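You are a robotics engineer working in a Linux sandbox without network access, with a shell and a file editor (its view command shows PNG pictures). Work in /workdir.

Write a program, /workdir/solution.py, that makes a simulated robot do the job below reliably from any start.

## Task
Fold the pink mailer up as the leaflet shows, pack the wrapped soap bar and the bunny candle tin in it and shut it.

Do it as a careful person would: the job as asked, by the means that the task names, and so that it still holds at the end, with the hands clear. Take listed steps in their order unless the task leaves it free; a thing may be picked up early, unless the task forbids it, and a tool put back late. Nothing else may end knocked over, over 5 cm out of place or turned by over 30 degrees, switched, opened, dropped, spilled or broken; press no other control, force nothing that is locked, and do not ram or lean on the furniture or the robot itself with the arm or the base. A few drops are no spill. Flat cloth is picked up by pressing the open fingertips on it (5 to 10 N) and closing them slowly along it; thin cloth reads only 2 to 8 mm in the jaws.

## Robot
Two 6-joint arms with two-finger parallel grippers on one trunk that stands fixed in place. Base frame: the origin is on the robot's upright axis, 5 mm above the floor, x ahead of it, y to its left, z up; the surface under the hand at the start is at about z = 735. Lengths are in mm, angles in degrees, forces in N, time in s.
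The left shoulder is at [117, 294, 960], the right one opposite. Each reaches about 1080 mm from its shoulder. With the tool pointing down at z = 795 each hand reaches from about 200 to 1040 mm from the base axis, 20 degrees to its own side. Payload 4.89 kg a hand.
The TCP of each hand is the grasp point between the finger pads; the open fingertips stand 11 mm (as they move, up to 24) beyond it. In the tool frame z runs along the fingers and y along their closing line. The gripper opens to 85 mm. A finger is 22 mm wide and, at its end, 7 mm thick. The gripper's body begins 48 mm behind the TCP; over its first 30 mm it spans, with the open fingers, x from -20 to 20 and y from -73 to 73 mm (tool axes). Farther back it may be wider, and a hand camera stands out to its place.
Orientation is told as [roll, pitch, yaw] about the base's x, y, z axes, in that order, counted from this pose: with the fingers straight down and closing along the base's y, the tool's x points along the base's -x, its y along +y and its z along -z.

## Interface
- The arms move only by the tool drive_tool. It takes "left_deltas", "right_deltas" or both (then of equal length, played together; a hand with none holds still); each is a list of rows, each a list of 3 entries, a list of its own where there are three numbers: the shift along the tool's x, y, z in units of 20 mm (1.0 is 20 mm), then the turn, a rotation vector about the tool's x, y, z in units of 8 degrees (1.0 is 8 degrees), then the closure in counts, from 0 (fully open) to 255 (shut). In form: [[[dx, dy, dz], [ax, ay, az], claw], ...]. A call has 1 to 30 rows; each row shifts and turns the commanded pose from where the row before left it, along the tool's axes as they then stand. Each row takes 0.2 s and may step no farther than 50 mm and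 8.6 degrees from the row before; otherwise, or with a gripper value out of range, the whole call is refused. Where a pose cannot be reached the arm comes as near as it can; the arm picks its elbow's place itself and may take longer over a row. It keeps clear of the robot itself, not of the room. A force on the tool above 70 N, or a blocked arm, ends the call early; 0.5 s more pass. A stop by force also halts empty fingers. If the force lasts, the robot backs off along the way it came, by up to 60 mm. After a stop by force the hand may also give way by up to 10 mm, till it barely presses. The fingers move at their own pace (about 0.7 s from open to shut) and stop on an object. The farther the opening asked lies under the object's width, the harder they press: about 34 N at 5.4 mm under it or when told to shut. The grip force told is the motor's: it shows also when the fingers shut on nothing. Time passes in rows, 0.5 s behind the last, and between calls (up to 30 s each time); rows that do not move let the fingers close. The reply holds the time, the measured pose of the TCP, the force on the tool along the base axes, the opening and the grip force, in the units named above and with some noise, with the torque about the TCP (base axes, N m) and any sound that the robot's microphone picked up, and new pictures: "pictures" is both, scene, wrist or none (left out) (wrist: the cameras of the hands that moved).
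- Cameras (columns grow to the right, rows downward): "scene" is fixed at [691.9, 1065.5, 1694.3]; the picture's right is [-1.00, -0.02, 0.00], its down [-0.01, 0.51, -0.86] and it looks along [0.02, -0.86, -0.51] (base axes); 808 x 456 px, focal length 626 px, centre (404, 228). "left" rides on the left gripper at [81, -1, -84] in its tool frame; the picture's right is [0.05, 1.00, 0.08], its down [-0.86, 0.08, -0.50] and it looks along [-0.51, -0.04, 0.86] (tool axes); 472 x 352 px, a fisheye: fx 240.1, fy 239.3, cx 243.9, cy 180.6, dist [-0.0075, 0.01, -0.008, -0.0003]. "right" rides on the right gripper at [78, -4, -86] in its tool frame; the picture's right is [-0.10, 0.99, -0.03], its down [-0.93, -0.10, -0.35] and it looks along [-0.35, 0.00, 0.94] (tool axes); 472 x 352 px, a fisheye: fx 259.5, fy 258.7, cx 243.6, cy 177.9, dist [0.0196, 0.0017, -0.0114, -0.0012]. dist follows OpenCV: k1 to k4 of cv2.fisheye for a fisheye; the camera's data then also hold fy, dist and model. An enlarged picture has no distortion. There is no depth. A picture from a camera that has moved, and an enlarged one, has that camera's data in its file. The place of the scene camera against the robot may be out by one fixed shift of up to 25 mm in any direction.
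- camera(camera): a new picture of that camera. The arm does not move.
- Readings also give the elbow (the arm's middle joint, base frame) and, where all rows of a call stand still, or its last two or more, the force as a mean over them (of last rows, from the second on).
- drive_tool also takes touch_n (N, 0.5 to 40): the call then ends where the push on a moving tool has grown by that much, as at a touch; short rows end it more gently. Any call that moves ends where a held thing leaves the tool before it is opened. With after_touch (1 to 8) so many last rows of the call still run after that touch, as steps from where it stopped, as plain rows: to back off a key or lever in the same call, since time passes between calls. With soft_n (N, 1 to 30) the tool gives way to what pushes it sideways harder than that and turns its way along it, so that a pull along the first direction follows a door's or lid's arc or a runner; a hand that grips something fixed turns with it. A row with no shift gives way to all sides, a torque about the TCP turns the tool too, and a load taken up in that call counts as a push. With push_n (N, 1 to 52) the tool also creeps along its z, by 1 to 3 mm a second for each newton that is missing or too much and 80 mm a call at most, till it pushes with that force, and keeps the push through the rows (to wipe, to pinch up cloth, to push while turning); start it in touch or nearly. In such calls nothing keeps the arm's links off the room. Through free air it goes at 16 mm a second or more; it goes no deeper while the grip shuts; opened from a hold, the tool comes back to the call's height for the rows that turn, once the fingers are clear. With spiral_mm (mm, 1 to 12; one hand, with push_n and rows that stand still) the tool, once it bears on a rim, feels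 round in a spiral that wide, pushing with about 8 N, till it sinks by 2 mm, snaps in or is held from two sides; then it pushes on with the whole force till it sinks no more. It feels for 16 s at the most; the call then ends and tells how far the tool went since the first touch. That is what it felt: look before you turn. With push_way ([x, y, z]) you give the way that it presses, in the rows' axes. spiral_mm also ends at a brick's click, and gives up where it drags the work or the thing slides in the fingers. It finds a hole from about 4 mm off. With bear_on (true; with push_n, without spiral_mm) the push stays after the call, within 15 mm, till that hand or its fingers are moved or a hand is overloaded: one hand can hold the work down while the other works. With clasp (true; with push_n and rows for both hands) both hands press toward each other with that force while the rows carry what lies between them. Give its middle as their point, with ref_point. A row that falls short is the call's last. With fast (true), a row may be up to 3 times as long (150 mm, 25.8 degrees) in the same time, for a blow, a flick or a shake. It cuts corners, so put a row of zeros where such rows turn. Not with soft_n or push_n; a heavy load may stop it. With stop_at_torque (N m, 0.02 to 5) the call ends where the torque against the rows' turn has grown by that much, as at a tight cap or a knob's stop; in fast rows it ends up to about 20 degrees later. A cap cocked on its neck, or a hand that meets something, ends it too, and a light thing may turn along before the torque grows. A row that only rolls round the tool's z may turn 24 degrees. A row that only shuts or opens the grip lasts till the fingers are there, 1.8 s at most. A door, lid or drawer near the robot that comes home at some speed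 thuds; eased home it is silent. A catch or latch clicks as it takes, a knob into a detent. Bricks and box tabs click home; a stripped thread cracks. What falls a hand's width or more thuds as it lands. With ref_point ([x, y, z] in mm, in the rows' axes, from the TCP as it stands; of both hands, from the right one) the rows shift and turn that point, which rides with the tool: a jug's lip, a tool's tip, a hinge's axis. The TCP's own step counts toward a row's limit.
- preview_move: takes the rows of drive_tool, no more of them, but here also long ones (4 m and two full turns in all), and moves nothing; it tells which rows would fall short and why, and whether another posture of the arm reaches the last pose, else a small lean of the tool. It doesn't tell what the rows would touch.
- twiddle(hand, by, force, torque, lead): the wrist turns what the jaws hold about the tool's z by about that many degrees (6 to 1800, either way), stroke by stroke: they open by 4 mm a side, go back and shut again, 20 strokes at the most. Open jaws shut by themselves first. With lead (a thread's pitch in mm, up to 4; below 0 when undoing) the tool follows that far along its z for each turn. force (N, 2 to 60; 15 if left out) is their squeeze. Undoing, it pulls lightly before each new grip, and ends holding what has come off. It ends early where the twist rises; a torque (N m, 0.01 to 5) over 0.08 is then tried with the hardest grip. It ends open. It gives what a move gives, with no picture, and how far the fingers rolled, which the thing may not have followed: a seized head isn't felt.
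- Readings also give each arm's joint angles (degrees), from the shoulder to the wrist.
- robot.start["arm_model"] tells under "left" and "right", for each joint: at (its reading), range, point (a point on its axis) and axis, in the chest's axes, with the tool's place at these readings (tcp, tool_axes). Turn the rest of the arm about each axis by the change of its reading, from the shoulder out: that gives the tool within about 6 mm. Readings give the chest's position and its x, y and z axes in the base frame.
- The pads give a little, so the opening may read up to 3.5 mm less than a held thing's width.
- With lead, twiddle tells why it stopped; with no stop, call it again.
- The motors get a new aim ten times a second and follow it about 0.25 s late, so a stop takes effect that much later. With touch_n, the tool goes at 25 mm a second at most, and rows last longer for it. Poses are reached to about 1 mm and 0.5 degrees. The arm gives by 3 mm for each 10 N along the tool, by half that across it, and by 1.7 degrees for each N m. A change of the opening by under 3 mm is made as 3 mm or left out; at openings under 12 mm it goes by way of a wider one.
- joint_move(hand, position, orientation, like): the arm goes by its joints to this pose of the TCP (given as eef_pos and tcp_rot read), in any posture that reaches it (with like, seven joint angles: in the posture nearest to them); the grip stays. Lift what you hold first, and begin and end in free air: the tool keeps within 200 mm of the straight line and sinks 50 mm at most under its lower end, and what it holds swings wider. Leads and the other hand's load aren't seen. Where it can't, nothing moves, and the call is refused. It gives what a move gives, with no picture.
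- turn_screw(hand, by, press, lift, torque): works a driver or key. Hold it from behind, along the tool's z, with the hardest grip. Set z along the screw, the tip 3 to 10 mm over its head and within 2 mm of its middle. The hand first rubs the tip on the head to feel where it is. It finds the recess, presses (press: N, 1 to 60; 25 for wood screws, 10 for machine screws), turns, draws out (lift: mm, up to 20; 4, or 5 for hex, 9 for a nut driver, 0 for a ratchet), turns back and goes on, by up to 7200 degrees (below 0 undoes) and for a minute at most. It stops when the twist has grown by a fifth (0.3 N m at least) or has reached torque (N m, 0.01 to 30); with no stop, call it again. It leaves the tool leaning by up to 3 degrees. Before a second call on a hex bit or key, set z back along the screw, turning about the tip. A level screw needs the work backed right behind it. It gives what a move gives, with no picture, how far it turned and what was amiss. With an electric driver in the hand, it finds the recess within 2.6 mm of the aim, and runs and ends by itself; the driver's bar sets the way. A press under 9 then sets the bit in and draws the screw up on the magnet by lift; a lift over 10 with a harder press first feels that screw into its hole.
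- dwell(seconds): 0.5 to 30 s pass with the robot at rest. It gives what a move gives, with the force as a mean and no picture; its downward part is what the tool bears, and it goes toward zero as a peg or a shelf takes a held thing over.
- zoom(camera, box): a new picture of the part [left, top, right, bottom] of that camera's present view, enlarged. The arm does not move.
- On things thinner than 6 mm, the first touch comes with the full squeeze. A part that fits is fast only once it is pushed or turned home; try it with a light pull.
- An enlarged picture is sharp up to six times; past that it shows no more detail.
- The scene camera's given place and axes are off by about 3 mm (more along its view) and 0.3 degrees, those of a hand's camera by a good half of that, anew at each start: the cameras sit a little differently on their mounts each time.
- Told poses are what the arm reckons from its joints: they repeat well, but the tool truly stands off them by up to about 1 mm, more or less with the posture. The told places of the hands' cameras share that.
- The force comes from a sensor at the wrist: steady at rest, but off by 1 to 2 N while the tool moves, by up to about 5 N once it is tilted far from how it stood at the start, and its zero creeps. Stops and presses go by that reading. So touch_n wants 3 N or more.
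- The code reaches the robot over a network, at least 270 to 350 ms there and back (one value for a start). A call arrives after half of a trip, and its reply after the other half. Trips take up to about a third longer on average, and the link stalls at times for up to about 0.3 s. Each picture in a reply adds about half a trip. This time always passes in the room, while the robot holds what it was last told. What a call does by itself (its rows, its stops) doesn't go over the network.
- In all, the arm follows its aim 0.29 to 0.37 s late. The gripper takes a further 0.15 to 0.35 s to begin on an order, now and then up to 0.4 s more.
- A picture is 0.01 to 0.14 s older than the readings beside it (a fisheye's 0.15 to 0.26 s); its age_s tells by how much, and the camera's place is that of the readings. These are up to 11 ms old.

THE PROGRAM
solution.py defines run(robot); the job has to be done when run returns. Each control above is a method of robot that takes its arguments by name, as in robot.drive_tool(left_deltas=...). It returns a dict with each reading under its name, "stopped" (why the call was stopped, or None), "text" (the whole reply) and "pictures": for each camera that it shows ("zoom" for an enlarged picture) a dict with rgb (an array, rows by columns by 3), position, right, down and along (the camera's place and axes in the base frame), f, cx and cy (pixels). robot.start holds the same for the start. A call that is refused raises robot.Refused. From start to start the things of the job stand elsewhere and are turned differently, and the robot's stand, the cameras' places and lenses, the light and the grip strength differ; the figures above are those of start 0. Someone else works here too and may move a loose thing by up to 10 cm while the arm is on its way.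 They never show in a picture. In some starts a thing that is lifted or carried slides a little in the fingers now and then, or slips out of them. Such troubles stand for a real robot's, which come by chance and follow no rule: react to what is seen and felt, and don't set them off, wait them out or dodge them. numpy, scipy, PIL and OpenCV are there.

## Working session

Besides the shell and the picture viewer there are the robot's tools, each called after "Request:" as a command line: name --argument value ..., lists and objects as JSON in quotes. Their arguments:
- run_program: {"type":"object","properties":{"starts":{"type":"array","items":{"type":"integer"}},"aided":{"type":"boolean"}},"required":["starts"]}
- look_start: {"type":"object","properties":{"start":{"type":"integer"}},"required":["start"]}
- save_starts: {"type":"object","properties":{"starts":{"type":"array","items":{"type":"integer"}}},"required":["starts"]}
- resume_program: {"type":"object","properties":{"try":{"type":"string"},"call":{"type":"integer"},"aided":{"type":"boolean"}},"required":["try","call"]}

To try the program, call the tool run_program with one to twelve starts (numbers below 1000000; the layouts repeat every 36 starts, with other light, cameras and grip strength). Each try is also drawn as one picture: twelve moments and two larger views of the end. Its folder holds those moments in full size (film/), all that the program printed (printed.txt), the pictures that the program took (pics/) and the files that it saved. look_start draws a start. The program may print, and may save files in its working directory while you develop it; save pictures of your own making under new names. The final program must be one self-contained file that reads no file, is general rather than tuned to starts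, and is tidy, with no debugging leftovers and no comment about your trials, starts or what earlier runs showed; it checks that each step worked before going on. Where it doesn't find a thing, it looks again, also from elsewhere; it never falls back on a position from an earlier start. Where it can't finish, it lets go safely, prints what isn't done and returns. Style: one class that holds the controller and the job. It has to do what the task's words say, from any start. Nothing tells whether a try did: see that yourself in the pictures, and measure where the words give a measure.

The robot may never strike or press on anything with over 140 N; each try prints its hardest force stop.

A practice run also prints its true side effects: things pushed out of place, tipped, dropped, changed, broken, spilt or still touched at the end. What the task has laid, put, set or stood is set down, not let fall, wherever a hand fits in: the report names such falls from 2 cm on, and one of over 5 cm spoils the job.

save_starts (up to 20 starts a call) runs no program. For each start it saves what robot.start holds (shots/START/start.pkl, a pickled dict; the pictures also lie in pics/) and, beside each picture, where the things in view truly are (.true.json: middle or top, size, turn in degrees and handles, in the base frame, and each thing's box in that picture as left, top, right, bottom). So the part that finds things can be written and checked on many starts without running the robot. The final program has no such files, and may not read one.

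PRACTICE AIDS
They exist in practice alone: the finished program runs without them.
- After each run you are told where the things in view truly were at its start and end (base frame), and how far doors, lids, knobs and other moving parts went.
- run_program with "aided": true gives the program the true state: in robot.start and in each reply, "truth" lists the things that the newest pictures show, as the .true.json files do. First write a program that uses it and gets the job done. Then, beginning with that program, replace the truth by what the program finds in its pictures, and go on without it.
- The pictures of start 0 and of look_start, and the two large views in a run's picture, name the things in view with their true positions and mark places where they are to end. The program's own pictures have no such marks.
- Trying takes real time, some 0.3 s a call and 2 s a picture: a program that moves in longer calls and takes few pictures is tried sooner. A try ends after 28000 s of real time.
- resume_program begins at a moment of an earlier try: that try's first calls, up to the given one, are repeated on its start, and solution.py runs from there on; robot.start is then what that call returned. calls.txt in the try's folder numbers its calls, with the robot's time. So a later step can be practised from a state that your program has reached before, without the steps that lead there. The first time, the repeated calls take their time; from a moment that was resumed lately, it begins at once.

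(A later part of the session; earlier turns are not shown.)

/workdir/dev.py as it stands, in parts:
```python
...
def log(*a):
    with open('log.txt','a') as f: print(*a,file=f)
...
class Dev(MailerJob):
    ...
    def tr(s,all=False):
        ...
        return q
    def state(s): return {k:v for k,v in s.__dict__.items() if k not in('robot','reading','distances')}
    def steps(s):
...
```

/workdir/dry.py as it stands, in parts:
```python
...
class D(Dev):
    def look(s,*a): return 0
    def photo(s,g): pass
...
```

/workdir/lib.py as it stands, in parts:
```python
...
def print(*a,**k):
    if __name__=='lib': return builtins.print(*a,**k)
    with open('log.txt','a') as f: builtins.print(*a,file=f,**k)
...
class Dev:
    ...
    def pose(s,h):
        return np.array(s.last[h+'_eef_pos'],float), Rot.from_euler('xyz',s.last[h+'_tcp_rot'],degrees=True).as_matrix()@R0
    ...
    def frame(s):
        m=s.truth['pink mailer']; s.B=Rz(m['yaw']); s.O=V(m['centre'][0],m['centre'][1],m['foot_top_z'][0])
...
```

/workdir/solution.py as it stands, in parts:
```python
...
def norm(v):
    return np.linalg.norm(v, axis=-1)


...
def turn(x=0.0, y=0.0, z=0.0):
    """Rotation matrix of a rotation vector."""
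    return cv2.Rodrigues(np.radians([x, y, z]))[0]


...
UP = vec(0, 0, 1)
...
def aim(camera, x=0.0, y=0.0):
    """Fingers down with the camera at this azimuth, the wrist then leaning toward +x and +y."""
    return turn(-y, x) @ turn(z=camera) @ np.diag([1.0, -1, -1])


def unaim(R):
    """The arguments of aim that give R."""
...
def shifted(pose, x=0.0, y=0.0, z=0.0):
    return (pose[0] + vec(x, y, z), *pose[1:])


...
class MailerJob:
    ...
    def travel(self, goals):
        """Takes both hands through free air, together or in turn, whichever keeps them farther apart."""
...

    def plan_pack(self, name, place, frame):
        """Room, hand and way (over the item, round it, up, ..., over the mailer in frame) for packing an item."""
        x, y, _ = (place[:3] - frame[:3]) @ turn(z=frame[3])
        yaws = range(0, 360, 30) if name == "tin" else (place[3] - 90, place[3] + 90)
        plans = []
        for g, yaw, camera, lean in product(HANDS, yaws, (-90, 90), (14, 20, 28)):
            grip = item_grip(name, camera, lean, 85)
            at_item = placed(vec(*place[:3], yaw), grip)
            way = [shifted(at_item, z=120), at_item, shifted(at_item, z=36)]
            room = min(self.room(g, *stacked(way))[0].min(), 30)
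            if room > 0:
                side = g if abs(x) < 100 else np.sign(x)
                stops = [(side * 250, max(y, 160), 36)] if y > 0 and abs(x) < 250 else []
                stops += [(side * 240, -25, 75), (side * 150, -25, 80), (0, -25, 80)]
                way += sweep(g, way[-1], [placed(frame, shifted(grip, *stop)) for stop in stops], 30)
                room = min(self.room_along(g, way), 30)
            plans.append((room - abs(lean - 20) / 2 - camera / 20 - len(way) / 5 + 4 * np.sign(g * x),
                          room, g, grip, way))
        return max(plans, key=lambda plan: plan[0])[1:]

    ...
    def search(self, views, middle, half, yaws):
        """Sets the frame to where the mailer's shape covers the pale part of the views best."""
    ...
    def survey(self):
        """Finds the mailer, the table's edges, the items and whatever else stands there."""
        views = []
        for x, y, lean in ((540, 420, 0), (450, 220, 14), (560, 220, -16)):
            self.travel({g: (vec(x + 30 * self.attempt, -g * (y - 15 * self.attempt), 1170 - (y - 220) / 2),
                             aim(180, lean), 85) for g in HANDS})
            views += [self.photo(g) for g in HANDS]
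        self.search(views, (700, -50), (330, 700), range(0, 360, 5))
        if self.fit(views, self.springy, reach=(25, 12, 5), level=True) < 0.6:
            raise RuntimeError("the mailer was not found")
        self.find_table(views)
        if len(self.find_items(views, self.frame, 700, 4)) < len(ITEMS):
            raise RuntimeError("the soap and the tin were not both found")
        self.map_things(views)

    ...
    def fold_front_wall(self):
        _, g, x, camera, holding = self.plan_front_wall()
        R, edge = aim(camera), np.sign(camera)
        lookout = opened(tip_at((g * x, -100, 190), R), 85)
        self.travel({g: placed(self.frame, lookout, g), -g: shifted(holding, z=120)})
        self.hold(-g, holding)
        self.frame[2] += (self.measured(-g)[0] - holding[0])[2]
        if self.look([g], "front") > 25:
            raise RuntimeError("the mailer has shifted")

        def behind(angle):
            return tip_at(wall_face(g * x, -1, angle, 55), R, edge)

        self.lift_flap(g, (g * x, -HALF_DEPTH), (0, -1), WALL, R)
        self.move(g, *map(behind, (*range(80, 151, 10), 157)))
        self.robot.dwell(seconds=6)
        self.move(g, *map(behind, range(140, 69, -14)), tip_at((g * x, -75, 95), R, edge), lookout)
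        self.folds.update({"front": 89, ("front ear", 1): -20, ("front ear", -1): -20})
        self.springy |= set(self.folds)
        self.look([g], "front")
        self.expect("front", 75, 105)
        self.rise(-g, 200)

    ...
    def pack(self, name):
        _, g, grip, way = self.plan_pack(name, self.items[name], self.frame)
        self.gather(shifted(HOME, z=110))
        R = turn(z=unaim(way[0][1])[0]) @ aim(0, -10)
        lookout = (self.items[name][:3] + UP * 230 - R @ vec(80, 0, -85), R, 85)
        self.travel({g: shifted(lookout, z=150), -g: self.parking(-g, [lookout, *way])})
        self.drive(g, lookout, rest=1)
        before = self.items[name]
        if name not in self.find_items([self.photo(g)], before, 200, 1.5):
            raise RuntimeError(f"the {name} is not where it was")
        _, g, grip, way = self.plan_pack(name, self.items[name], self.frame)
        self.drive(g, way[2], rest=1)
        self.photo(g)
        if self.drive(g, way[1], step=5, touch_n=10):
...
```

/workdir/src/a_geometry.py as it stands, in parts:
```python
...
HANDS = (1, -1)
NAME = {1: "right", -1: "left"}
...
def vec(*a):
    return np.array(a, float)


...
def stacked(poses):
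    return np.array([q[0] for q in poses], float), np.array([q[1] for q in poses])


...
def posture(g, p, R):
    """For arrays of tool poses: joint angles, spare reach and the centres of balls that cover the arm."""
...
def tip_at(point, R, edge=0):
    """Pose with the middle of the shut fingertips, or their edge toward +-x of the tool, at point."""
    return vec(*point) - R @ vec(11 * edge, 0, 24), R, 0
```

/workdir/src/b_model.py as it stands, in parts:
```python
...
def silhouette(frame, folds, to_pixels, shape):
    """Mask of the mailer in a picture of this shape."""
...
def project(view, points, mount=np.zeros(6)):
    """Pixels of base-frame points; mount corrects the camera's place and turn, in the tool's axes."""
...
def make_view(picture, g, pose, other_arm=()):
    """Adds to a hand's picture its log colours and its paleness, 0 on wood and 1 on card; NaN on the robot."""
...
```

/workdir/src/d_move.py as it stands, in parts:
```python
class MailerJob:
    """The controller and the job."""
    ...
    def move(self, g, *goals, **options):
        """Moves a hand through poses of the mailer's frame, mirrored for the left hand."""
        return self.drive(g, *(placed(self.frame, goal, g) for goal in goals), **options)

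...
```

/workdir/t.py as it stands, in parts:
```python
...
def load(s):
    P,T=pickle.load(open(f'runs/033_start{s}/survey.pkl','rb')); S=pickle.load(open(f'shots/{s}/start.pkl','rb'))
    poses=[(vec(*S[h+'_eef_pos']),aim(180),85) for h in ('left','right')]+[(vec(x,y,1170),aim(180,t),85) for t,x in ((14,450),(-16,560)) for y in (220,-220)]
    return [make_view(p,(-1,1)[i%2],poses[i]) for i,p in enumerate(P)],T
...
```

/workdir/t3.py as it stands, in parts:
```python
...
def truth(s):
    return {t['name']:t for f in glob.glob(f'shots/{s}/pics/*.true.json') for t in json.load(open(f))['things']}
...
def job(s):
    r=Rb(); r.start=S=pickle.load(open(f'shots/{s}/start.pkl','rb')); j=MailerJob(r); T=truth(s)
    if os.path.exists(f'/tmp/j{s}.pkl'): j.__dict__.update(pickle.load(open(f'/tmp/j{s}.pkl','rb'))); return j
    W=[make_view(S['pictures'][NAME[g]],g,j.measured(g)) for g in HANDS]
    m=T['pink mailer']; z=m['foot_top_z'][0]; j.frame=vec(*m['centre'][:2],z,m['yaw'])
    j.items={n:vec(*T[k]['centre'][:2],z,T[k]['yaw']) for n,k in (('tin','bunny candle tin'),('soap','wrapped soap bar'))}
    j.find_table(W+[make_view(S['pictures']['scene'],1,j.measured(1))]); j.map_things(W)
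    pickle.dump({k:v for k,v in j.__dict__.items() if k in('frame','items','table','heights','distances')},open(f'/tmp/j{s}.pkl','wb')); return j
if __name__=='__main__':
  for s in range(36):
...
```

Request:
run_program --starts '[4,1,5,6]' --aided true

```text
start 4: the program ran to its end; ended at 2 s after 1 calls; force stops 0; side effects: none; picture: runs/034_start4/film.png
truly, at the start (base frame, mm): pink mailer middle [591.0, 77.0, 732.0], turned -81.0 degrees; wrapped soap bar middle [876.0, -35.0, 742.0], turned -132.0 degrees; pink mailer inside top [595.0, 78.0, 734.0], turned -81.0 degrees; bunny candle tin middle [723.0, 304.0, 740.0], turned 104.0 degrees; pink mailer left inner wall middle [560.0, 268.0, 732.0], turned to -0.0 degrees (shut 90.0, open 0.0); pink mailer left wall top middle [565.0, 235.0, 732.0], turned to -0.0 degrees (shut 90.0, open 0.0); pink mailer left outer wall middle [571.0, 200.0, 732.0], turned to -0.0 degrees (shut 90.0, open 0.0); pink mailer right inner wall middle [622.0, -114.0, 732.0], turned to -0.0 degrees (shut 90.0, open 0.0); pink mailer right wall top middle [616.0, -81.0, 732.0], turned to -0.0 degrees (shut 90.0, open 0.0); pink mailer right front ear middle [528.0, -47.0, 732.0], turned to -0.0 degrees (shut 90.0, open 0.0); pink mailer left back ear middle [653.0, 201.0, 732.0], turned to 0.0 degrees (shut 90.0, open 0.0); pink mailer right outer wall middle [611.0, -46.0, 732.0], turned to -0.0 degrees (shut 90.0, open 0.0); pink mailer left front ear middle [492.0, 175.0, 732.0], turned to -0.0 degrees (shut 90.0, open 0.0); pink mailer left lid wing middle [736.0, 207.0, 732.0], turned to 0.0 degrees (shut 90.0, open 0.0); striped carousel roof middle [556.0, 483.0, 753.0], turned -97.0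 degrees; pink mailer right back ear middle [689.0, -21.0, 732.0], turned to 0.0 degrees (shut 90.0, open 0.0)
truly, at the end (base frame, mm): pink mailer middle [591.0, 77.0, 732.0], turned -81.0 degrees; wrapped soap bar middle [876.0, -35.0, 742.0], turned -132.0 degrees; pink mailer inside top [595.0, 78.0, 734.0], turned -81.0 degrees; bunny candle tin middle [723.0, 304.0, 740.0], turned 104.0 degrees; striped carousel roof middle [556.0, 483.0, 753.0], turned -97.0 degrees; flowered carousel column middle [530.0, 625.0, 782.0], turned -98.0 degrees; pink mailer left inner wall middle [560.0, 268.0, 732.0], turned to -0.0 degrees (shut 90.0, open 0.0); pink mailer left wall top middle [565.0, 235.0, 732.0], turned to -0.0 degrees (shut 90.0, open 0.0); pink mailer left outer wall middle [571.0, 200.0, 732.0], turned to -0.0 degrees (shut 90.0, open 0.0); carousel ceiling plate middle [737.0, 567.0, 742.0], turned -129.0 degrees; pink mailer right inner wall middle [622.0, -114.0, 732.0], turned to -0.0 degrees (shut 90.0, open 0.0); pink mailer left back ear middle [653.0, 201.0, 732.0], turned to 0.0 degrees (shut 90.0, open 0.0); pink mailer left front ear middle [492.0, 175.0, 732.0], turned to -0.0 degrees (shut 90.0, open 0.0); pink mailer right wall top middle [616.0, -81.0, 732.0], turned to -0.0 degrees (shut 90.0, open 0.0); pink mailer left lid wing middle [736.0, 207.0, 732.0], turned to 0.0 degrees (shut 90.0, open 0.0)
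truly, parts that move: pink mailer left inner wall turns from 90 (shut) to 0 (open) degrees: -0 at the start, -0 to -0 on the way, -0 at the end; pink mailer left wall top turns from 90 (shut) to 0 (open) degrees: -0 at the start, -0 to -0 on the way, -0 at the end; pink mailer left outer wall turns from 90 (shut) to 0 (open) degrees: -0 at the start, -0 to -0 on the way, -0 at the end; pink mailer right inner wall turns from 90 (shut) to 0 (open) degrees: -0 at the start, -0 to -0 on the way, -0 at the end; pink mailer right wall top turns from 90 (shut) to 0 (open) degrees: -0 at the start, -0 to -0 on the way, -0 at the end; pink mailer right front ear turns from 90 (shut) to 0 (open) degrees: -0 at the start, -0 to -0 on the way, -0 at the end; pink mailer left back ear turns from 90 (shut) to 0 (open) degrees: 0 at the start, 0 to 0 on the way, 0 at the end; pink mailer right outer wall turns from 90 (shut) to 0 (open) degrees: -0 at the start, -0 to -0 on the way, -0 at the end

start 1: the program ran to its end; ended at 2 s after 1 calls; force stops 0; side effects: none; picture: runs/034_start1/film.png
truly, at the start (base frame, mm): pink mailer middle [829.0, 301.0, 743.0], turned 153.0 degrees; wrapped soap bar middle [982.0, -15.0, 751.0], turned 142.0 degrees; pink mailer inside top [827.0, 297.0, 744.0], turned 153.0 degrees; bunny candle tin middle [762.0, 530.0, 750.0], turned -171.0 degrees; striped carousel roof middle [591.0, 614.0, 765.0], turned -115.0 degrees; pink mailer right inner wall middle [656.0, 389.0, 743.0], turned to -0.0 degrees (shut 90.0, open 0.0); flowered carousel column middle [460.0, 779.0, 792.0], turned -110.0 degrees; pink mailer right wall top middle [686.0, 373.0, 743.0], turned to -0.0 degrees (shut 90.0, open 0.0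); pink mailer right outer wall middle [718.0, 358.0, 743.0], turned to -0.0 degrees (shut 90.0, open 0.0); pink mailer right front ear middle [766.0, 425.0, 743.0], turned to -0.0 degrees (shut 90.0, open 0.0); carousel ceiling plate middle [685.0, 783.0, 752.0], turned -32.0 degrees; pink mailer right back ear middle [692.0, 279.0, 743.0], turned to 0.0 degrees (shut 90.0, open 0.0)
truly, at the end (base frame, mm): pink mailer middle [829.0, 301.0, 743.0], turned 153.0 degrees; wrapped soap bar middle [982.0, -15.0, 751.0], turned 142.0 degrees; pink mailer inside top [827.0, 297.0, 744.0], turned 153.0 degrees; bunny candle tin middle [762.0, 530.0, 750.0], turned -171.0 degrees; pink mailer right inner wall middle [656.0, 389.0, 743.0], turned to -0.0 degrees (shut 90.0, open 0.0); pink mailer right wall top middle [686.0, 373.0, 743.0], turned to -0.0 degrees (shut 90.0, open 0.0); striped carousel roof middle [591.0, 614.0, 765.0], turned -115.0 degrees; pink mailer right outer wall middle [718.0, 358.0, 743.0], turned to -0.0 degrees (shut 90.0, open 0.0); pink mailer right back ear middle [692.0, 279.0, 743.0], turned to 0.0 degrees (shut 90.0, open 0.0); pink mailer right front ear middle [766.0, 425.0, 743.0], turned to -0.0 degrees (shut 90.0, open 0.0); pink mailer right lid wing middle [661.0, 202.0, 743.0], turned to 0.0 degrees (shut 90.0, open 0.0)
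truly, parts that move: pink mailer right inner wall turns from 90 (shut) to 0 (open) degrees: -0 at the start, -0 to -0 on the way, -0 at the end; pink mailer right wall top turns from 90 (shut) to 0 (open) degrees: -0 at the start, -0 to -0 on the way, -0 at the end; pink mailer right outer wall turns from 90 (shut) to 0 (open) degrees: -0 at the start, -0 to -0 on the way, -0 at the end; pink mailer right front ear turns from 90 (shut) to 0 (open) degrees: -0 at the start, -0 to -0 on the way, -0 at the end; pink mailer right back ear turns from 90 (shut) to 0 (open) degrees: 0 at the start, 0 to 0 on the way, 0 at the end; pink mailer right lid wing turns from 90 (shut) to 0 (open) degrees: 0 at the start, 0 to 0 on the way, 0 at the end

start 5: the program ran to its end; ended at 56 s after 23 calls; force stops 0; side effects: gift mailer back is still touched; picture: runs/034_start5/film.png
truly, at the start (base frame, mm): pink mailer middle [613.0, -254.0, 746.0], turned -18.0 degrees; wrapped soap bar middle [658.0, 157.0, 756.0], turned 62.0 degrees; pink mailer inside top [614.0, -250.0, 748.0], turned -18.0 degrees; bunny candle tin middle [596.0, -501.0, 753.0], turned -140.0 degrees; pink mailer tuck flap middle [688.0, -24.0, 746.0], turned to -0.0 degrees (shut 90.0, open 0.0); pink mailer left lid wing middle [564.0, -65.0, 746.0], turned to 0.0 degrees (shut 90.0, open 0.0); striped carousel roof middle [634.0, 297.0, 768.0], turned -76.0 degrees; pink mailer lid middle [664.0, -98.0, 746.0], turned to -0.0 degrees (shut 90.0, open 0.0); pink mailer left front ear middle [480.0, -297.0, 746.0], turned to -0.0 degrees (shut 90.0, open 0.0); pink mailer left back ear middle [531.0, -142.0, 746.0], turned to 0.0 degrees (shut 90.0, open 0.0); pink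 mailer front wall middle [587.0, -333.0, 746.0], turned to 0.0 degrees (shut 90.0, open 0.0); pink mailer left wall top middle [461.0, -204.0, 746.0], turned to -0.0 degrees (shut 90.0, open 0.0); pink mailer left outer wall middle [494.0, -215.0, 746.0], turned to -0.0 degrees (shut 90.0, open 0.0); pink mailer left inner wall middle [429.0, -194.0, 746.0], turned to -0.0 degrees (shut 90.0, open 0.0); pink mailer right lid wing middle [764.0, -131.0, 746.0], turned to 0.0 degrees (shut 90.0, open 0.0); pink mailer back wall middle [639.0, -175.0, 746.0], turned to -0.0 degrees (shut 90.0, open 0.0)
truly, at the end (base frame, mm): pink mailer middle [616.0, -250.0, 746.0], turned -18.0 degrees; wrapped soap bar middle [658.0, 157.0, 756.0], turned 62.0 degrees; pink mailer inside top [618.0, -246.0, 748.0], turned -18.0 degrees; bunny candle tin middle [596.0, -501.0, 753.0], turned -140.0 degrees; pink mailer back wall middle [642.0, -171.0, 746.0], turned to 0.0 degrees (shut 90.0, open 0.0); pink mailer lid middle [668.0, -94.0, 746.0], turned to 0.0 degrees (shut 90.0, open 0.0); pink mailer left back ear middle [535.0, -138.0, 746.0], turned to 0.2 degrees (shut 90.0, open 0.0); pink mailer left lid wing middle [568.0, -61.0, 746.0], turned to 0.1 degrees (shut 90.0, open 0.0); pink mailer right back ear middle [749.0, -208.0, 746.0], turned to 0.2 degrees (shut 90.0, open 0.0); pink mailer left outer wall middle [498.0, -211.0, 746.0], turned to 0.0 degrees (shut 90.0, open 0.0); pink mailer front wall middle [600.0, -301.0, 778.0], turned to 86.2 degrees (shut 90.0, open 0.0); pink mailer right lid wing middle [767.0, -127.0, 746.0], turned to 0.1 degrees (shut 90.0, open 0.0); pink mailer tuck flap middle [692.0, -20.0, 746.0], turned to -0.0 degrees (shut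 90.0, open 0.0); pink mailer left wall top middle [464.0, -200.0, 746.0], turned to 0.0 degrees (shut 90.0, open 0.0); pink mailer right outer wall middle [735.0, -289.0, 746.0], turned to 0.0 degrees (shut 90.0, open 0.0); pink mailer left front ear middle [492.0, -269.0, 776.0], turned to -7.8 degrees (shut 90.0, open 0.0)
truly, parts that move: pink mailer tuck flap turns from 90 (shut) to 0 (open) degrees: -0 at the start, -0 to -0 on the way, -0 at the end; pink mailer left lid wing turns from 90 (shut) to 0 (open) degrees: 0 at the start, 0 to 0.1 on the way, 0.1 at the end; pink mailer lid turns from 90 (shut) to 0 (open) degrees: -0 at the start, -0 to -0 on the way, 0 at the end; pink mailer left front ear turns from 90 (shut) to 0 (open) degrees: -0 at the start, -23.1 to -0 on the way, -7.8 at the end; pink mailer left back ear turns from 90 (shut) to 0 (open) degrees: 0 at the start, 0 to 0.2 on the way, 0.2 at the end; pink mailer front wall turns from 90 (shut) to 0 (open) degrees: 0 at the start, 0 to 147.7 on the way, 86.2 at the end; pink mailer left wall top turns from 90 (shut) to 0 (open) degrees: -0 at the start, -0 to -0 on the way, 0 at the end; pink mailer left outer wall turns from 90 (shut) to 0 (open) degrees: -0 at the start, -0 to 0.7 on the way, 0 at the end

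start 6: the program ran to its end; ended at 53 s after 24 calls; force stops 0; side effects: gift mailer back is still touched; picture: runs/034_start6/film.png
truly, at the start (base frame, mm): pink mailer middle [611.0, -351.0, 736.0], turned -37.0 degrees; wrapped soap bar middle [779.0, 8.0, 745.0], turned 62.0 degrees; pink mailer inside top [613.0, -347.0, 737.0], turned -37.0 degrees; bunny candle tin middle [527.0, -532.0, 744.0], turned -59.0 degrees; pink mailer left lid wing middle [626.0, -156.0, 736.0], turned to 0.0 degrees (shut 90.0, open 0.0); pink mailer left back ear middle [570.0, -218.0, 736.0], turned to 0.0 degrees (shut 90.0, open 0.0); pink mailer left front ear middle [472.0, -348.0, 736.0], turned to -0.0 degrees (shut 90.0, open 0.0); pink mailer tuck flap middle [757.0, -157.0, 736.0], turned to -0.0 degrees (shut 90.0, open 0.0); pink mailer left inner wall middle [456.0, -234.0, 736.0], turned to -0.0 degrees (shut 90.0, open 0.0); pink mailer lid middle [710.0, -219.0, 736.0], turned to -0.0 degrees (shut 90.0, open 0.0); pink mailer left wall top middle [484.0, -254.0, 736.0], turned to -0.0 degrees (shut 90.0, open 0.0); pink mailer front wall middle [561.0, -417.0, 736.0], turned to 0.0 degrees (shut 90.0, open 0.0); pink mailer left outer wall middle [511.0, -275.0, 736.0], turned to -0.0 degrees (shut 90.0, open 0.0); striped carousel roof middle [679.0, 293.0, 760.0], turned -154.0 degrees; pink mailer back wall middle [661.0, -284.0, 736.0], turned to -0.0 degrees (shut 90.0, open 0.0); flowered carousel column middle [584.0, 392.0, 793.0], turned -54.0 degrees
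truly, at the end (base frame, mm): pink mailer middle [613.0, -348.0, 736.0], turned -37.0 degrees; wrapped soap bar middle [779.0, 8.0, 745.0], turned 62.0 degrees; pink mailer inside top [616.0, -345.0, 737.0], turned -37.0 degrees; bunny candle tin middle [527.0, -532.0, 744.0], turned -59.0 degrees; pink mailer back wall middle [663.0, -282.0, 736.0], turned to 0.0 degrees (shut 90.0, open 0.0); pink mailer lid middle [713.0, -217.0, 736.0], turned to 0.0 degrees (shut 90.0, open 0.0); pink mailer left back ear middle [573.0, -215.0, 736.0], turned to 0.3 degrees (shut 90.0, open 0.0); pink mailer left lid wing middle [629.0, -154.0, 736.0], turned to 0.1 degrees (shut 90.0, open 0.0); pink mailer left outer wall middle [514.0, -272.0, 736.0], turned to 0.0 degrees (shut 90.0, open 0.0); pink mailer right back ear middle [752.0, -351.0, 736.0], turned to 0.1 degrees (shut 90.0, open 0.0); pink mailer front wall middle [581.0, -390.0, 767.0], turned to 87.8 degrees (shut 90.0, open 0.0); pink mailer right lid wing middle [796.0, -281.0, 736.0], turned to 0.1 degrees (shut 90.0, open 0.0); pink mailer tuck flap middle [760.0, -155.0, 736.0], turned to -0.0 degrees (shut 90.0, open 0.0); pink mailer left wall top middle [486.0, -251.0, 736.0], turned to 0.0 degrees (shut 90.0, open 0.0); pink mailer left front ear middle [489.0, -327.0, 766.0], turned to -14.2 degrees (shut 90.0, open 0.0); pink mailer right outer wall middle [713.0, -424.0, 736.0], turned to 0.0 degrees (shut 90.0, open 0.0)
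truly, parts that move: pink mailer left lid wing turns from 90 (shut) to 0 (open) degrees: 0 at the start, 0 to 0.1 on the way, 0.1 at the end; pink mailer left back ear turns from 90 (shut) to 0 (open) degrees: 0 at the start, 0 to 0.3 on the way, 0.3 at the end; pink mailer left front ear turns from 90 (shut) to 0 (open) degrees: -0 at the start, -34.2 to -0 on the way, -14.2 at the end; pink mailer tuck flap turns from 90 (shut) to 0 (open) degrees: -0 at the start, -0 to -0 on the way, -0 at the end; pink mailer left inner wall turns from 90 (shut) to 0 (open) degrees: -0 at the start, -0 to -0 on the way, -0 at the end; pink mailer lid turns from 90 (shut) to 0 (open) degrees: -0 at the start, -0 to -0 on the way, 0 at the end; pink mailer left wall top turns from 90 (shut) to 0 (open) degrees: -0 at the start, -0 to -0 on the way, 0 at the end; pink mailer front wall turns from 90 (shut) to 0 (open) degrees: 0 at the start, 0 to 150.4 on the way, 87.8 at the end
```

```bash
cd /workdir && ./L 4; ./L 1; ./L 5; ./L 6 'fit|FAIL|front'; cat runs/034_start4/calls.txt | cut -c1-400; ls runs/034_start5/pics
```

```text
## /workdir/runs/034_start4
== 0 find the things call 0 t0 cpu1 [700.   0. 740.   0.]
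     ! 1  stopped in row 8 (right hand): the arm was blocked (forearm on somethi
#1 survey:911 r e[0 0 0] F[0 0 1] o85 l e[0 0 0] F[0 0 0] o85 B@[ 23. 304.   0.] y104.0 t0 P@[-109.   77.   -8.] y-81.0 t0 W@[176. -35.   2.] y-132.0 t0 
FAIL 0 RuntimeError('a move was stopped (stopped in row 8 (right hand): the arm was blocked (forearm on something outside); the commanded pose is now the measured one)')
END t2 P@[-109.   77.   -8.] y-81.0 t0
## /workdir/runs/034_start1
== 0 find the things call 0 t0 cpu1 [700.   0. 740.   0.]
     ! 1  stopped in row 7 (right hand): the arm was blocked (forearm on somethi
#1 survey:911 r e[0 0 0] F[0 0 0] o85 l e[0 0 0] F[0 0 0] o85 B@[ 62. 530.  10.] y-171.0 t0 P@[129. 301.   3.] y153.0 t0 W@[282. -15.  11.] y142.0 t0 
FAIL 0 RuntimeError('a move was stopped (stopped in row 7 (right hand): the arm was blocked (forearm on something outside); the commanded pose is now the measured one)')
END t2 P@[129. 301.   3.] y153.0 t0
## /workdir/runs/034_start5
== 0 find the things call 0 t0 cpu1 [700.   0. 740.   0.]
#1 survey:911 r e[0 0 0] F[0 0 0] o85 l e[0 0 0] F[0 0 0] o85 B@[-104. -501.   13.] y-140.0 t0 P@[ -87. -254.    6.] y-18.0 t0 W@[-42. 157.  16.] y62.0 t0 
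#4 survey:911 r e[0 0 0] F[0 0 0] o85 l e[0 0 0] F[ 0  0 -1] o85  
#7 survey:911 r e[0 0 0] F[ 0 -1  0] o85 l e[0 0 0] F[-1  0  0] o85  
   fit#9 n6 q0.94  | P@[-1.3  3.1  4.7] y0.4 t0
== 1 fold the front wall up call 9 t10 cpu3 [ 613.3 -257.4  741.3  341.6]
#10 fold_front_wall:956 r e[-1  0  0] F[0 0 0] o85 l e[0 0 0] F[ 0  0 -2] o0  
#11 hold:610 l e[1 0 0] F[ 0  0 -2] o0  
#12 hold:611 l e[1 0 0] F[ 0  0 -2] o0  
#13 hold:613 l e[ 1  0 16] F[-8  2 34] o0  
#14 hold:618 l e[ 4 -1 22] F[-4 -1 44] o0  
   fit#15 n1 q0.97 ft:-0 | P@[-4.5 -1.5  1.7] y0.4 t0
#16 lift_flap:940 r e[-1  0  4] F[-2 -3  8] o0  
#17 lift_flap:942 r e[ 0 -5  3] F[  0 -18   8] o0  
#18 lift_flap:944 r e[ 0 -6  3] F[  1 -20   7] o0 P@[-3.8  3.   1.7] y0.4 t0 fw=34 
#19 lift_flap:948 r e[-1 -2  2] F[-2 -7  4] o0 fw=57 
#20 fold_front_wall:966 r e[ 0 -7 11] F[ -5 -27  26] o0 fw=141 lfe=-4 rfe=-4 
#22 fold_front_wall:968 r e[0 1 0] F[0 0 0] o85 fw=86 lfe=-8 
   fit#23 n1 q0.78 ft:120 lfe:-20 rfe:-19 | P@[-4.  -2.5  1.7] y0.3 t0 fw=86 lfe=-8
FAIL 1 RuntimeError('the fold front stands at 120 degrees')
END t55 P@[-4.  -2.5  1.7] y0.3 t0 fw=86 lfe=-8
## /workdir/runs/034_start6
   fit#9 n6 q0.99  | P@[-0.4  2.4  1.7] y0.2 t0
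== 1 fold the front wall up call 9 t10 cpu3 [ 609.9 -353.1  734.3  322.8]
#10 fold_front_wall:956 r e[0 0 1] F[0 0 0] o85 l e[0 0 0] F[0 0 0] o0  
   fit#16 n1 q0.99 ft:0 | P@[-2.5 -0.6  2.4] y0.2 t0
#21 fold_front_wall:966 r e[ 0 -8  9] F[ -3 -26  19] o0 fw=142 lfe=-7 rfe=-6 
#23 fold_front_wall:968 r e[-1  0  1] F[0 0 0] o85 fw=88 lfe=-14 
   fit#24 n1 q0.56 ft:118 lfe:-20 rfe:-23 | P@[-2.6 -0.5  2.4] y0.4 t0 fw=88 lfe=-14
   fit#24 n1 q0.55 ft:120 lfe:-12 rfe:-10 | P@[-2.6 -0.5  2.4] y0.4 t0 fw=88 lfe=-14
FAIL 1 RuntimeError('the mailer is not where it was')
1 2.1 s drive_tool
000_left.json
000_left.png
000_right.json
000_right.png
000_scene.json
000_scene.png
002_right.json
002_right.png
003_left.json
003_left.png
006_right.json
006_right.png
007_left.json
007_left.png
009_right.json
009_right.png
010_left.json
010_left.png
018_right.json
018_right.png
030_right.json
030_right.png
```

```bash
cd /workdir && cat > vw.py <<'E'
# vw.py out run:call ... : pictures with the truth outline (green) and paleness
import pickle,glob,sys,os
exec(''.join(open(f).read() for f in sorted(glob.glob('/workdir/src/[a-f]*.py'))))
np.set_printoptions(precision=1,suppress=True,linewidth=200)
TN={'front':'front wall','back':'back wall','lid':'lid','tuck':'tuck flap'}
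for g in HANDS: TN.update({(k,g):NAME[g]+' '+v for k,v in {'front ear':'front ear','back ear':'back ear','outer':'outer wall','rim':'wall top','inner':'inner wall','wing':'lid wing'}.items()})
class Rb: start=pickle.load(open('/workdir/shots/4/start.pkl','rb'))
def lv(a):
    r,n=a.split(':'); r=r.replace('_','_start') if 'start' not in r else r
    pic,me,other,st,T=pickle.load(open(f'/workdir/runs/{r}/view{int(n):03d}.pkl','rb')); g=pic['hand']
    j=MailerJob(Rb); j.__dict__.update(st); j.me=me
    v=make_view(pic,g,me,posture(-g,*stacked([other]))[2][0])
    if 'pink mailer' in T:
        m=T['pink mailer']; j.tf=vec(*m['centre'][:2],m['foot_top_z'][0],m['yaw']); j.tfolds={k:T['pink mailer '+n]['now'] for k,n in TN.items() if 'pink mailer '+n in T}
    j.T=T; return j,v
def draw(j,v):
    im=cv2.resize(v['rgb'][:,:,::-1]//np.where(np.isnan(v['pale']),2,1)[...,None].astype(np.uint8),None,fx=1.5,fy=1.5,interpolation=cv2.INTER_CUBIC)
    m=silhouette(j.frame,j.folds,lambda q:1.5*project(v,q,j.mount[v['hand']])+.25,im.shape); im[(cv2.dilate(m,np.ones((3,3)))>m)&(np.indices(m.shape).sum(0)%2==0)]=(0,255,0); return im
def sheet(ims,cols=2,f='/workdir/v/a.png'):
    ims=ims+[ims[0]*0]*(-len(ims)%cols); cv2.imwrite(f,np.vstack([np.hstack(ims[i:i+cols]) for i in range(0,len(ims),cols)]))
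if __name__=='__main__': sheet([draw(*lv(a)) for a in sys.argv[1:]])
E
python3 vw.py 034_5:15 034_5:23 034_6:16 034_6:24
```

```text
(no output)
```

View /workdir/v/a.png

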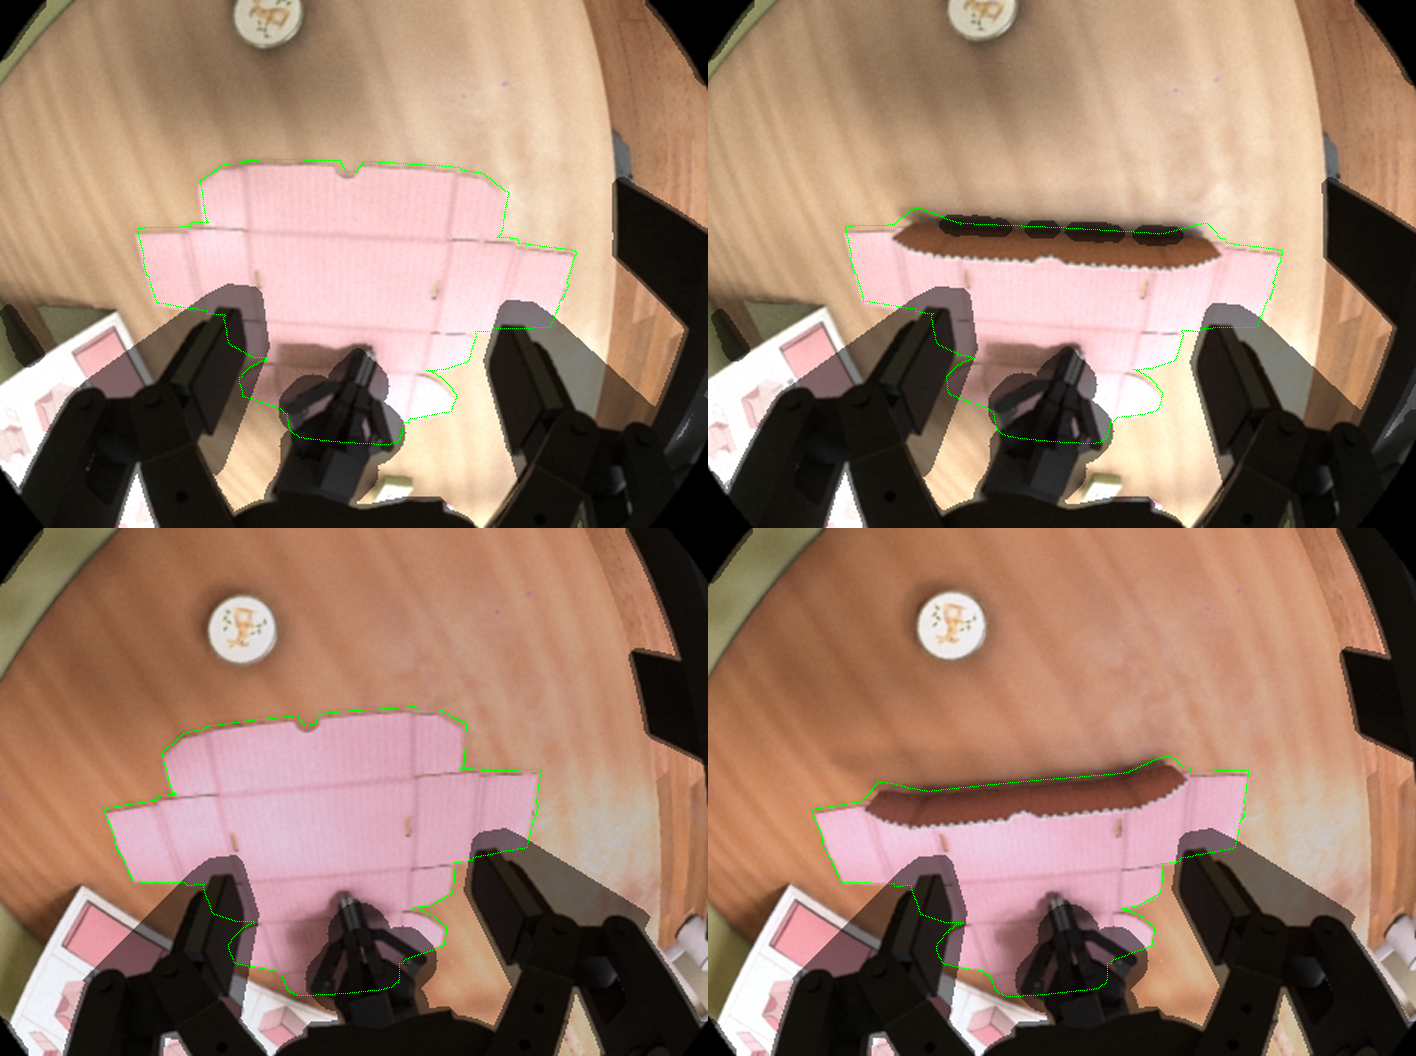

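```bash
cd /workdir && cat > ed.py <<'E'
import glob
def sub(a,b,n=1):
    F=[f for f in glob.glob('/workdir/src/*.py')+['/workdir/dev.py'] if a in open(f).read()]
    assert len(F)==1 and open(F[0]).read().count(a)==n,(F,a); s=open(F[0]).read(); open(F[0],'w').write(s.replace(a,b))
def redef(name,b):
    """replace the def of that name (in src) by text b"""
    import re
    for f in glob.glob('/workdir/src/*.py'):
        s=open(f).read(); m=re.search(r'^( *)def %s\(.*\n(?:\n*\1 .*\n)*'%name,s,re.M)
        if m: open(f,'w').write(s[:m.start()]+(b.strip('\n')+'\n'+s[m.end():] if b else s[m.end():].lstrip('\n'))); return
    assert 0,name
E
python3 - <<'E'
from ed import *
sub('''        views = []
        for x, y, lean in ((540, 420, 0), (450, 220, 14), (560, 220, -16)):
            self.travel({g: (vec(x + 30 * self.attempt, -g * (y - 15 * self.attempt), 1170 - (y - 220) / 2),
                             aim(180, lean), 85) for g in HANDS})
''','''        views = [self.photo(g) for g in HANDS]
        for x, lean in ((450, 14), (560, -16)):
            self.travel({g: (vec(x, -220 * g, 1170) + self.attempt * vec(25, 10 * g, -25), aim(180, lean), 85)
                         for g in HANDS})
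''')
sub('''(*range(80, 151, 10), 157)))
        self.robot.dwell(seconds=6)''','''range(80, 161, 10)))
        self.robot.dwell(seconds=9)''')
sub('''        R = turn(z=unaim(way[0][1])[0]) @ aim(0, -10)
        lookout = (self.items[name][:3] + UP * 230 - R @ vec(80, 0, -85), R, 85)
        self.travel({g: shifted(lookout, z=150),''','''        lookout = self.plan_lookout(g, self.items[name], way[0])
        self.travel({g: shifted(lookout, z=130),''')
sub('''    def plan_pack(''','''    def plan_lookout(self, g, place, then):
        """Pose that shows an item from as steeply above as the arm allows, with little turn to the next pose."""
        poses = [(place[:3] + 20 * UP - 115 * R[:, 2], R, 85)
                 for R in (aim(*a) for a in product(range(0, 360, 20), range(-36, 25, 12), range(-36, 37, 12)))]
        p, R = stacked(poses)
        room = np.minimum(self.room(g, p, R)[0], self.room(g, p + 130 * UP, R)[0])
        slant = norm((R @ vec(80, 0, -200))[:, :2])
        roll = np.abs(posture(g, p, R)[0][:, 5] - posture(g, *stacked([then]))[0][0, 5])
        return poses[np.argmax(np.minimum(room, 30) - slant / 5 - roll / 10)]

    def plan_pack(''')
sub('''    def state(s)''','''    def look(s,hands,*moved):
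        if not TRUTH: return super().look(hands,*moved)
        for g in hands: s.photo(g)
        m=s.robot.truth['pink mailer']; s.frame=vec(*m['centre'][:2],s.frame[2],m['yaw']); log('   look',s.robot.n,s.tr(True)); return 0
    def state(s)''')
E
sed -i 's/RETRY={os.environ.get("RETRY",0)}/RETRY={os.environ.get("RETRY",0)};TRUTH={os.environ.get("TRUTH",0)}/' mk; TRUTH=1 ./mk && python3 dry.py 4 1 5 6; grep -n "" solution.py | sed -n '1056,1058p'; python3 -c "
import json;print(json.load(open('shots/4/pics/000_scene.true.json'))['things'][0])"
```

```text
4 t501 173 
1 t504 172 fold_ears:1057 ROOM-18
5 t489 169 fold_ears:1057 ROOM-24
6 t496 172 fold_ears:1057 ROOM-5
1056:            R = beside[1]
1057:            self.move(g, *([tip_at((220, 40, 190), R), tip_at((200, 60, 100), R), shifted(beside, 25, 0, 30)] if side > 0
1058:                           else [tip_at((150, -20, 85), R), shifted(beside, z=75)]), beside)
{'name': 'pink mailer', 'centre': [591.0, 77.0, 732.0], 'size': [186.0, 103.0, 3.0], 'yaw': -81.0, 'tilt': 0, 'foot_top_z': [731.0, 734.0], 'box': [282, 226, 392, 307]}
```

```bash
cd /workdir && python3 - <<'E'
from ed import *
sub('''            R = beside[1]
            self.move(g, *([tip_at((220, 40, 190), R), tip_at((200, 60, 100), R), shifted(beside, 25, 0, 30)] if side > 0
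                           else [tip_at((150, -20, 85), R), shifted(beside, z=75)]), beside)''','''            if side > 0:
                self.move(g, tip_at((195, 30, 190), aim(15, 20)), tip_at((185, 70, 90), aim(30, 30, 10)))
                self.move(g, shifted(beside, 20, 0, 30), beside)
            else:
                self.move(g, tip_at((150, -20, 85), beside[1]), shifted(beside, z=75), beside)''')
E
TRUTH=1 ./mk && python3 dry.py 4 1 5 6
```

```text
4 t501 175 
1 t503 174 
5 t489 171 
6 t496 174 fold_ears:1060 ROOM-5
```

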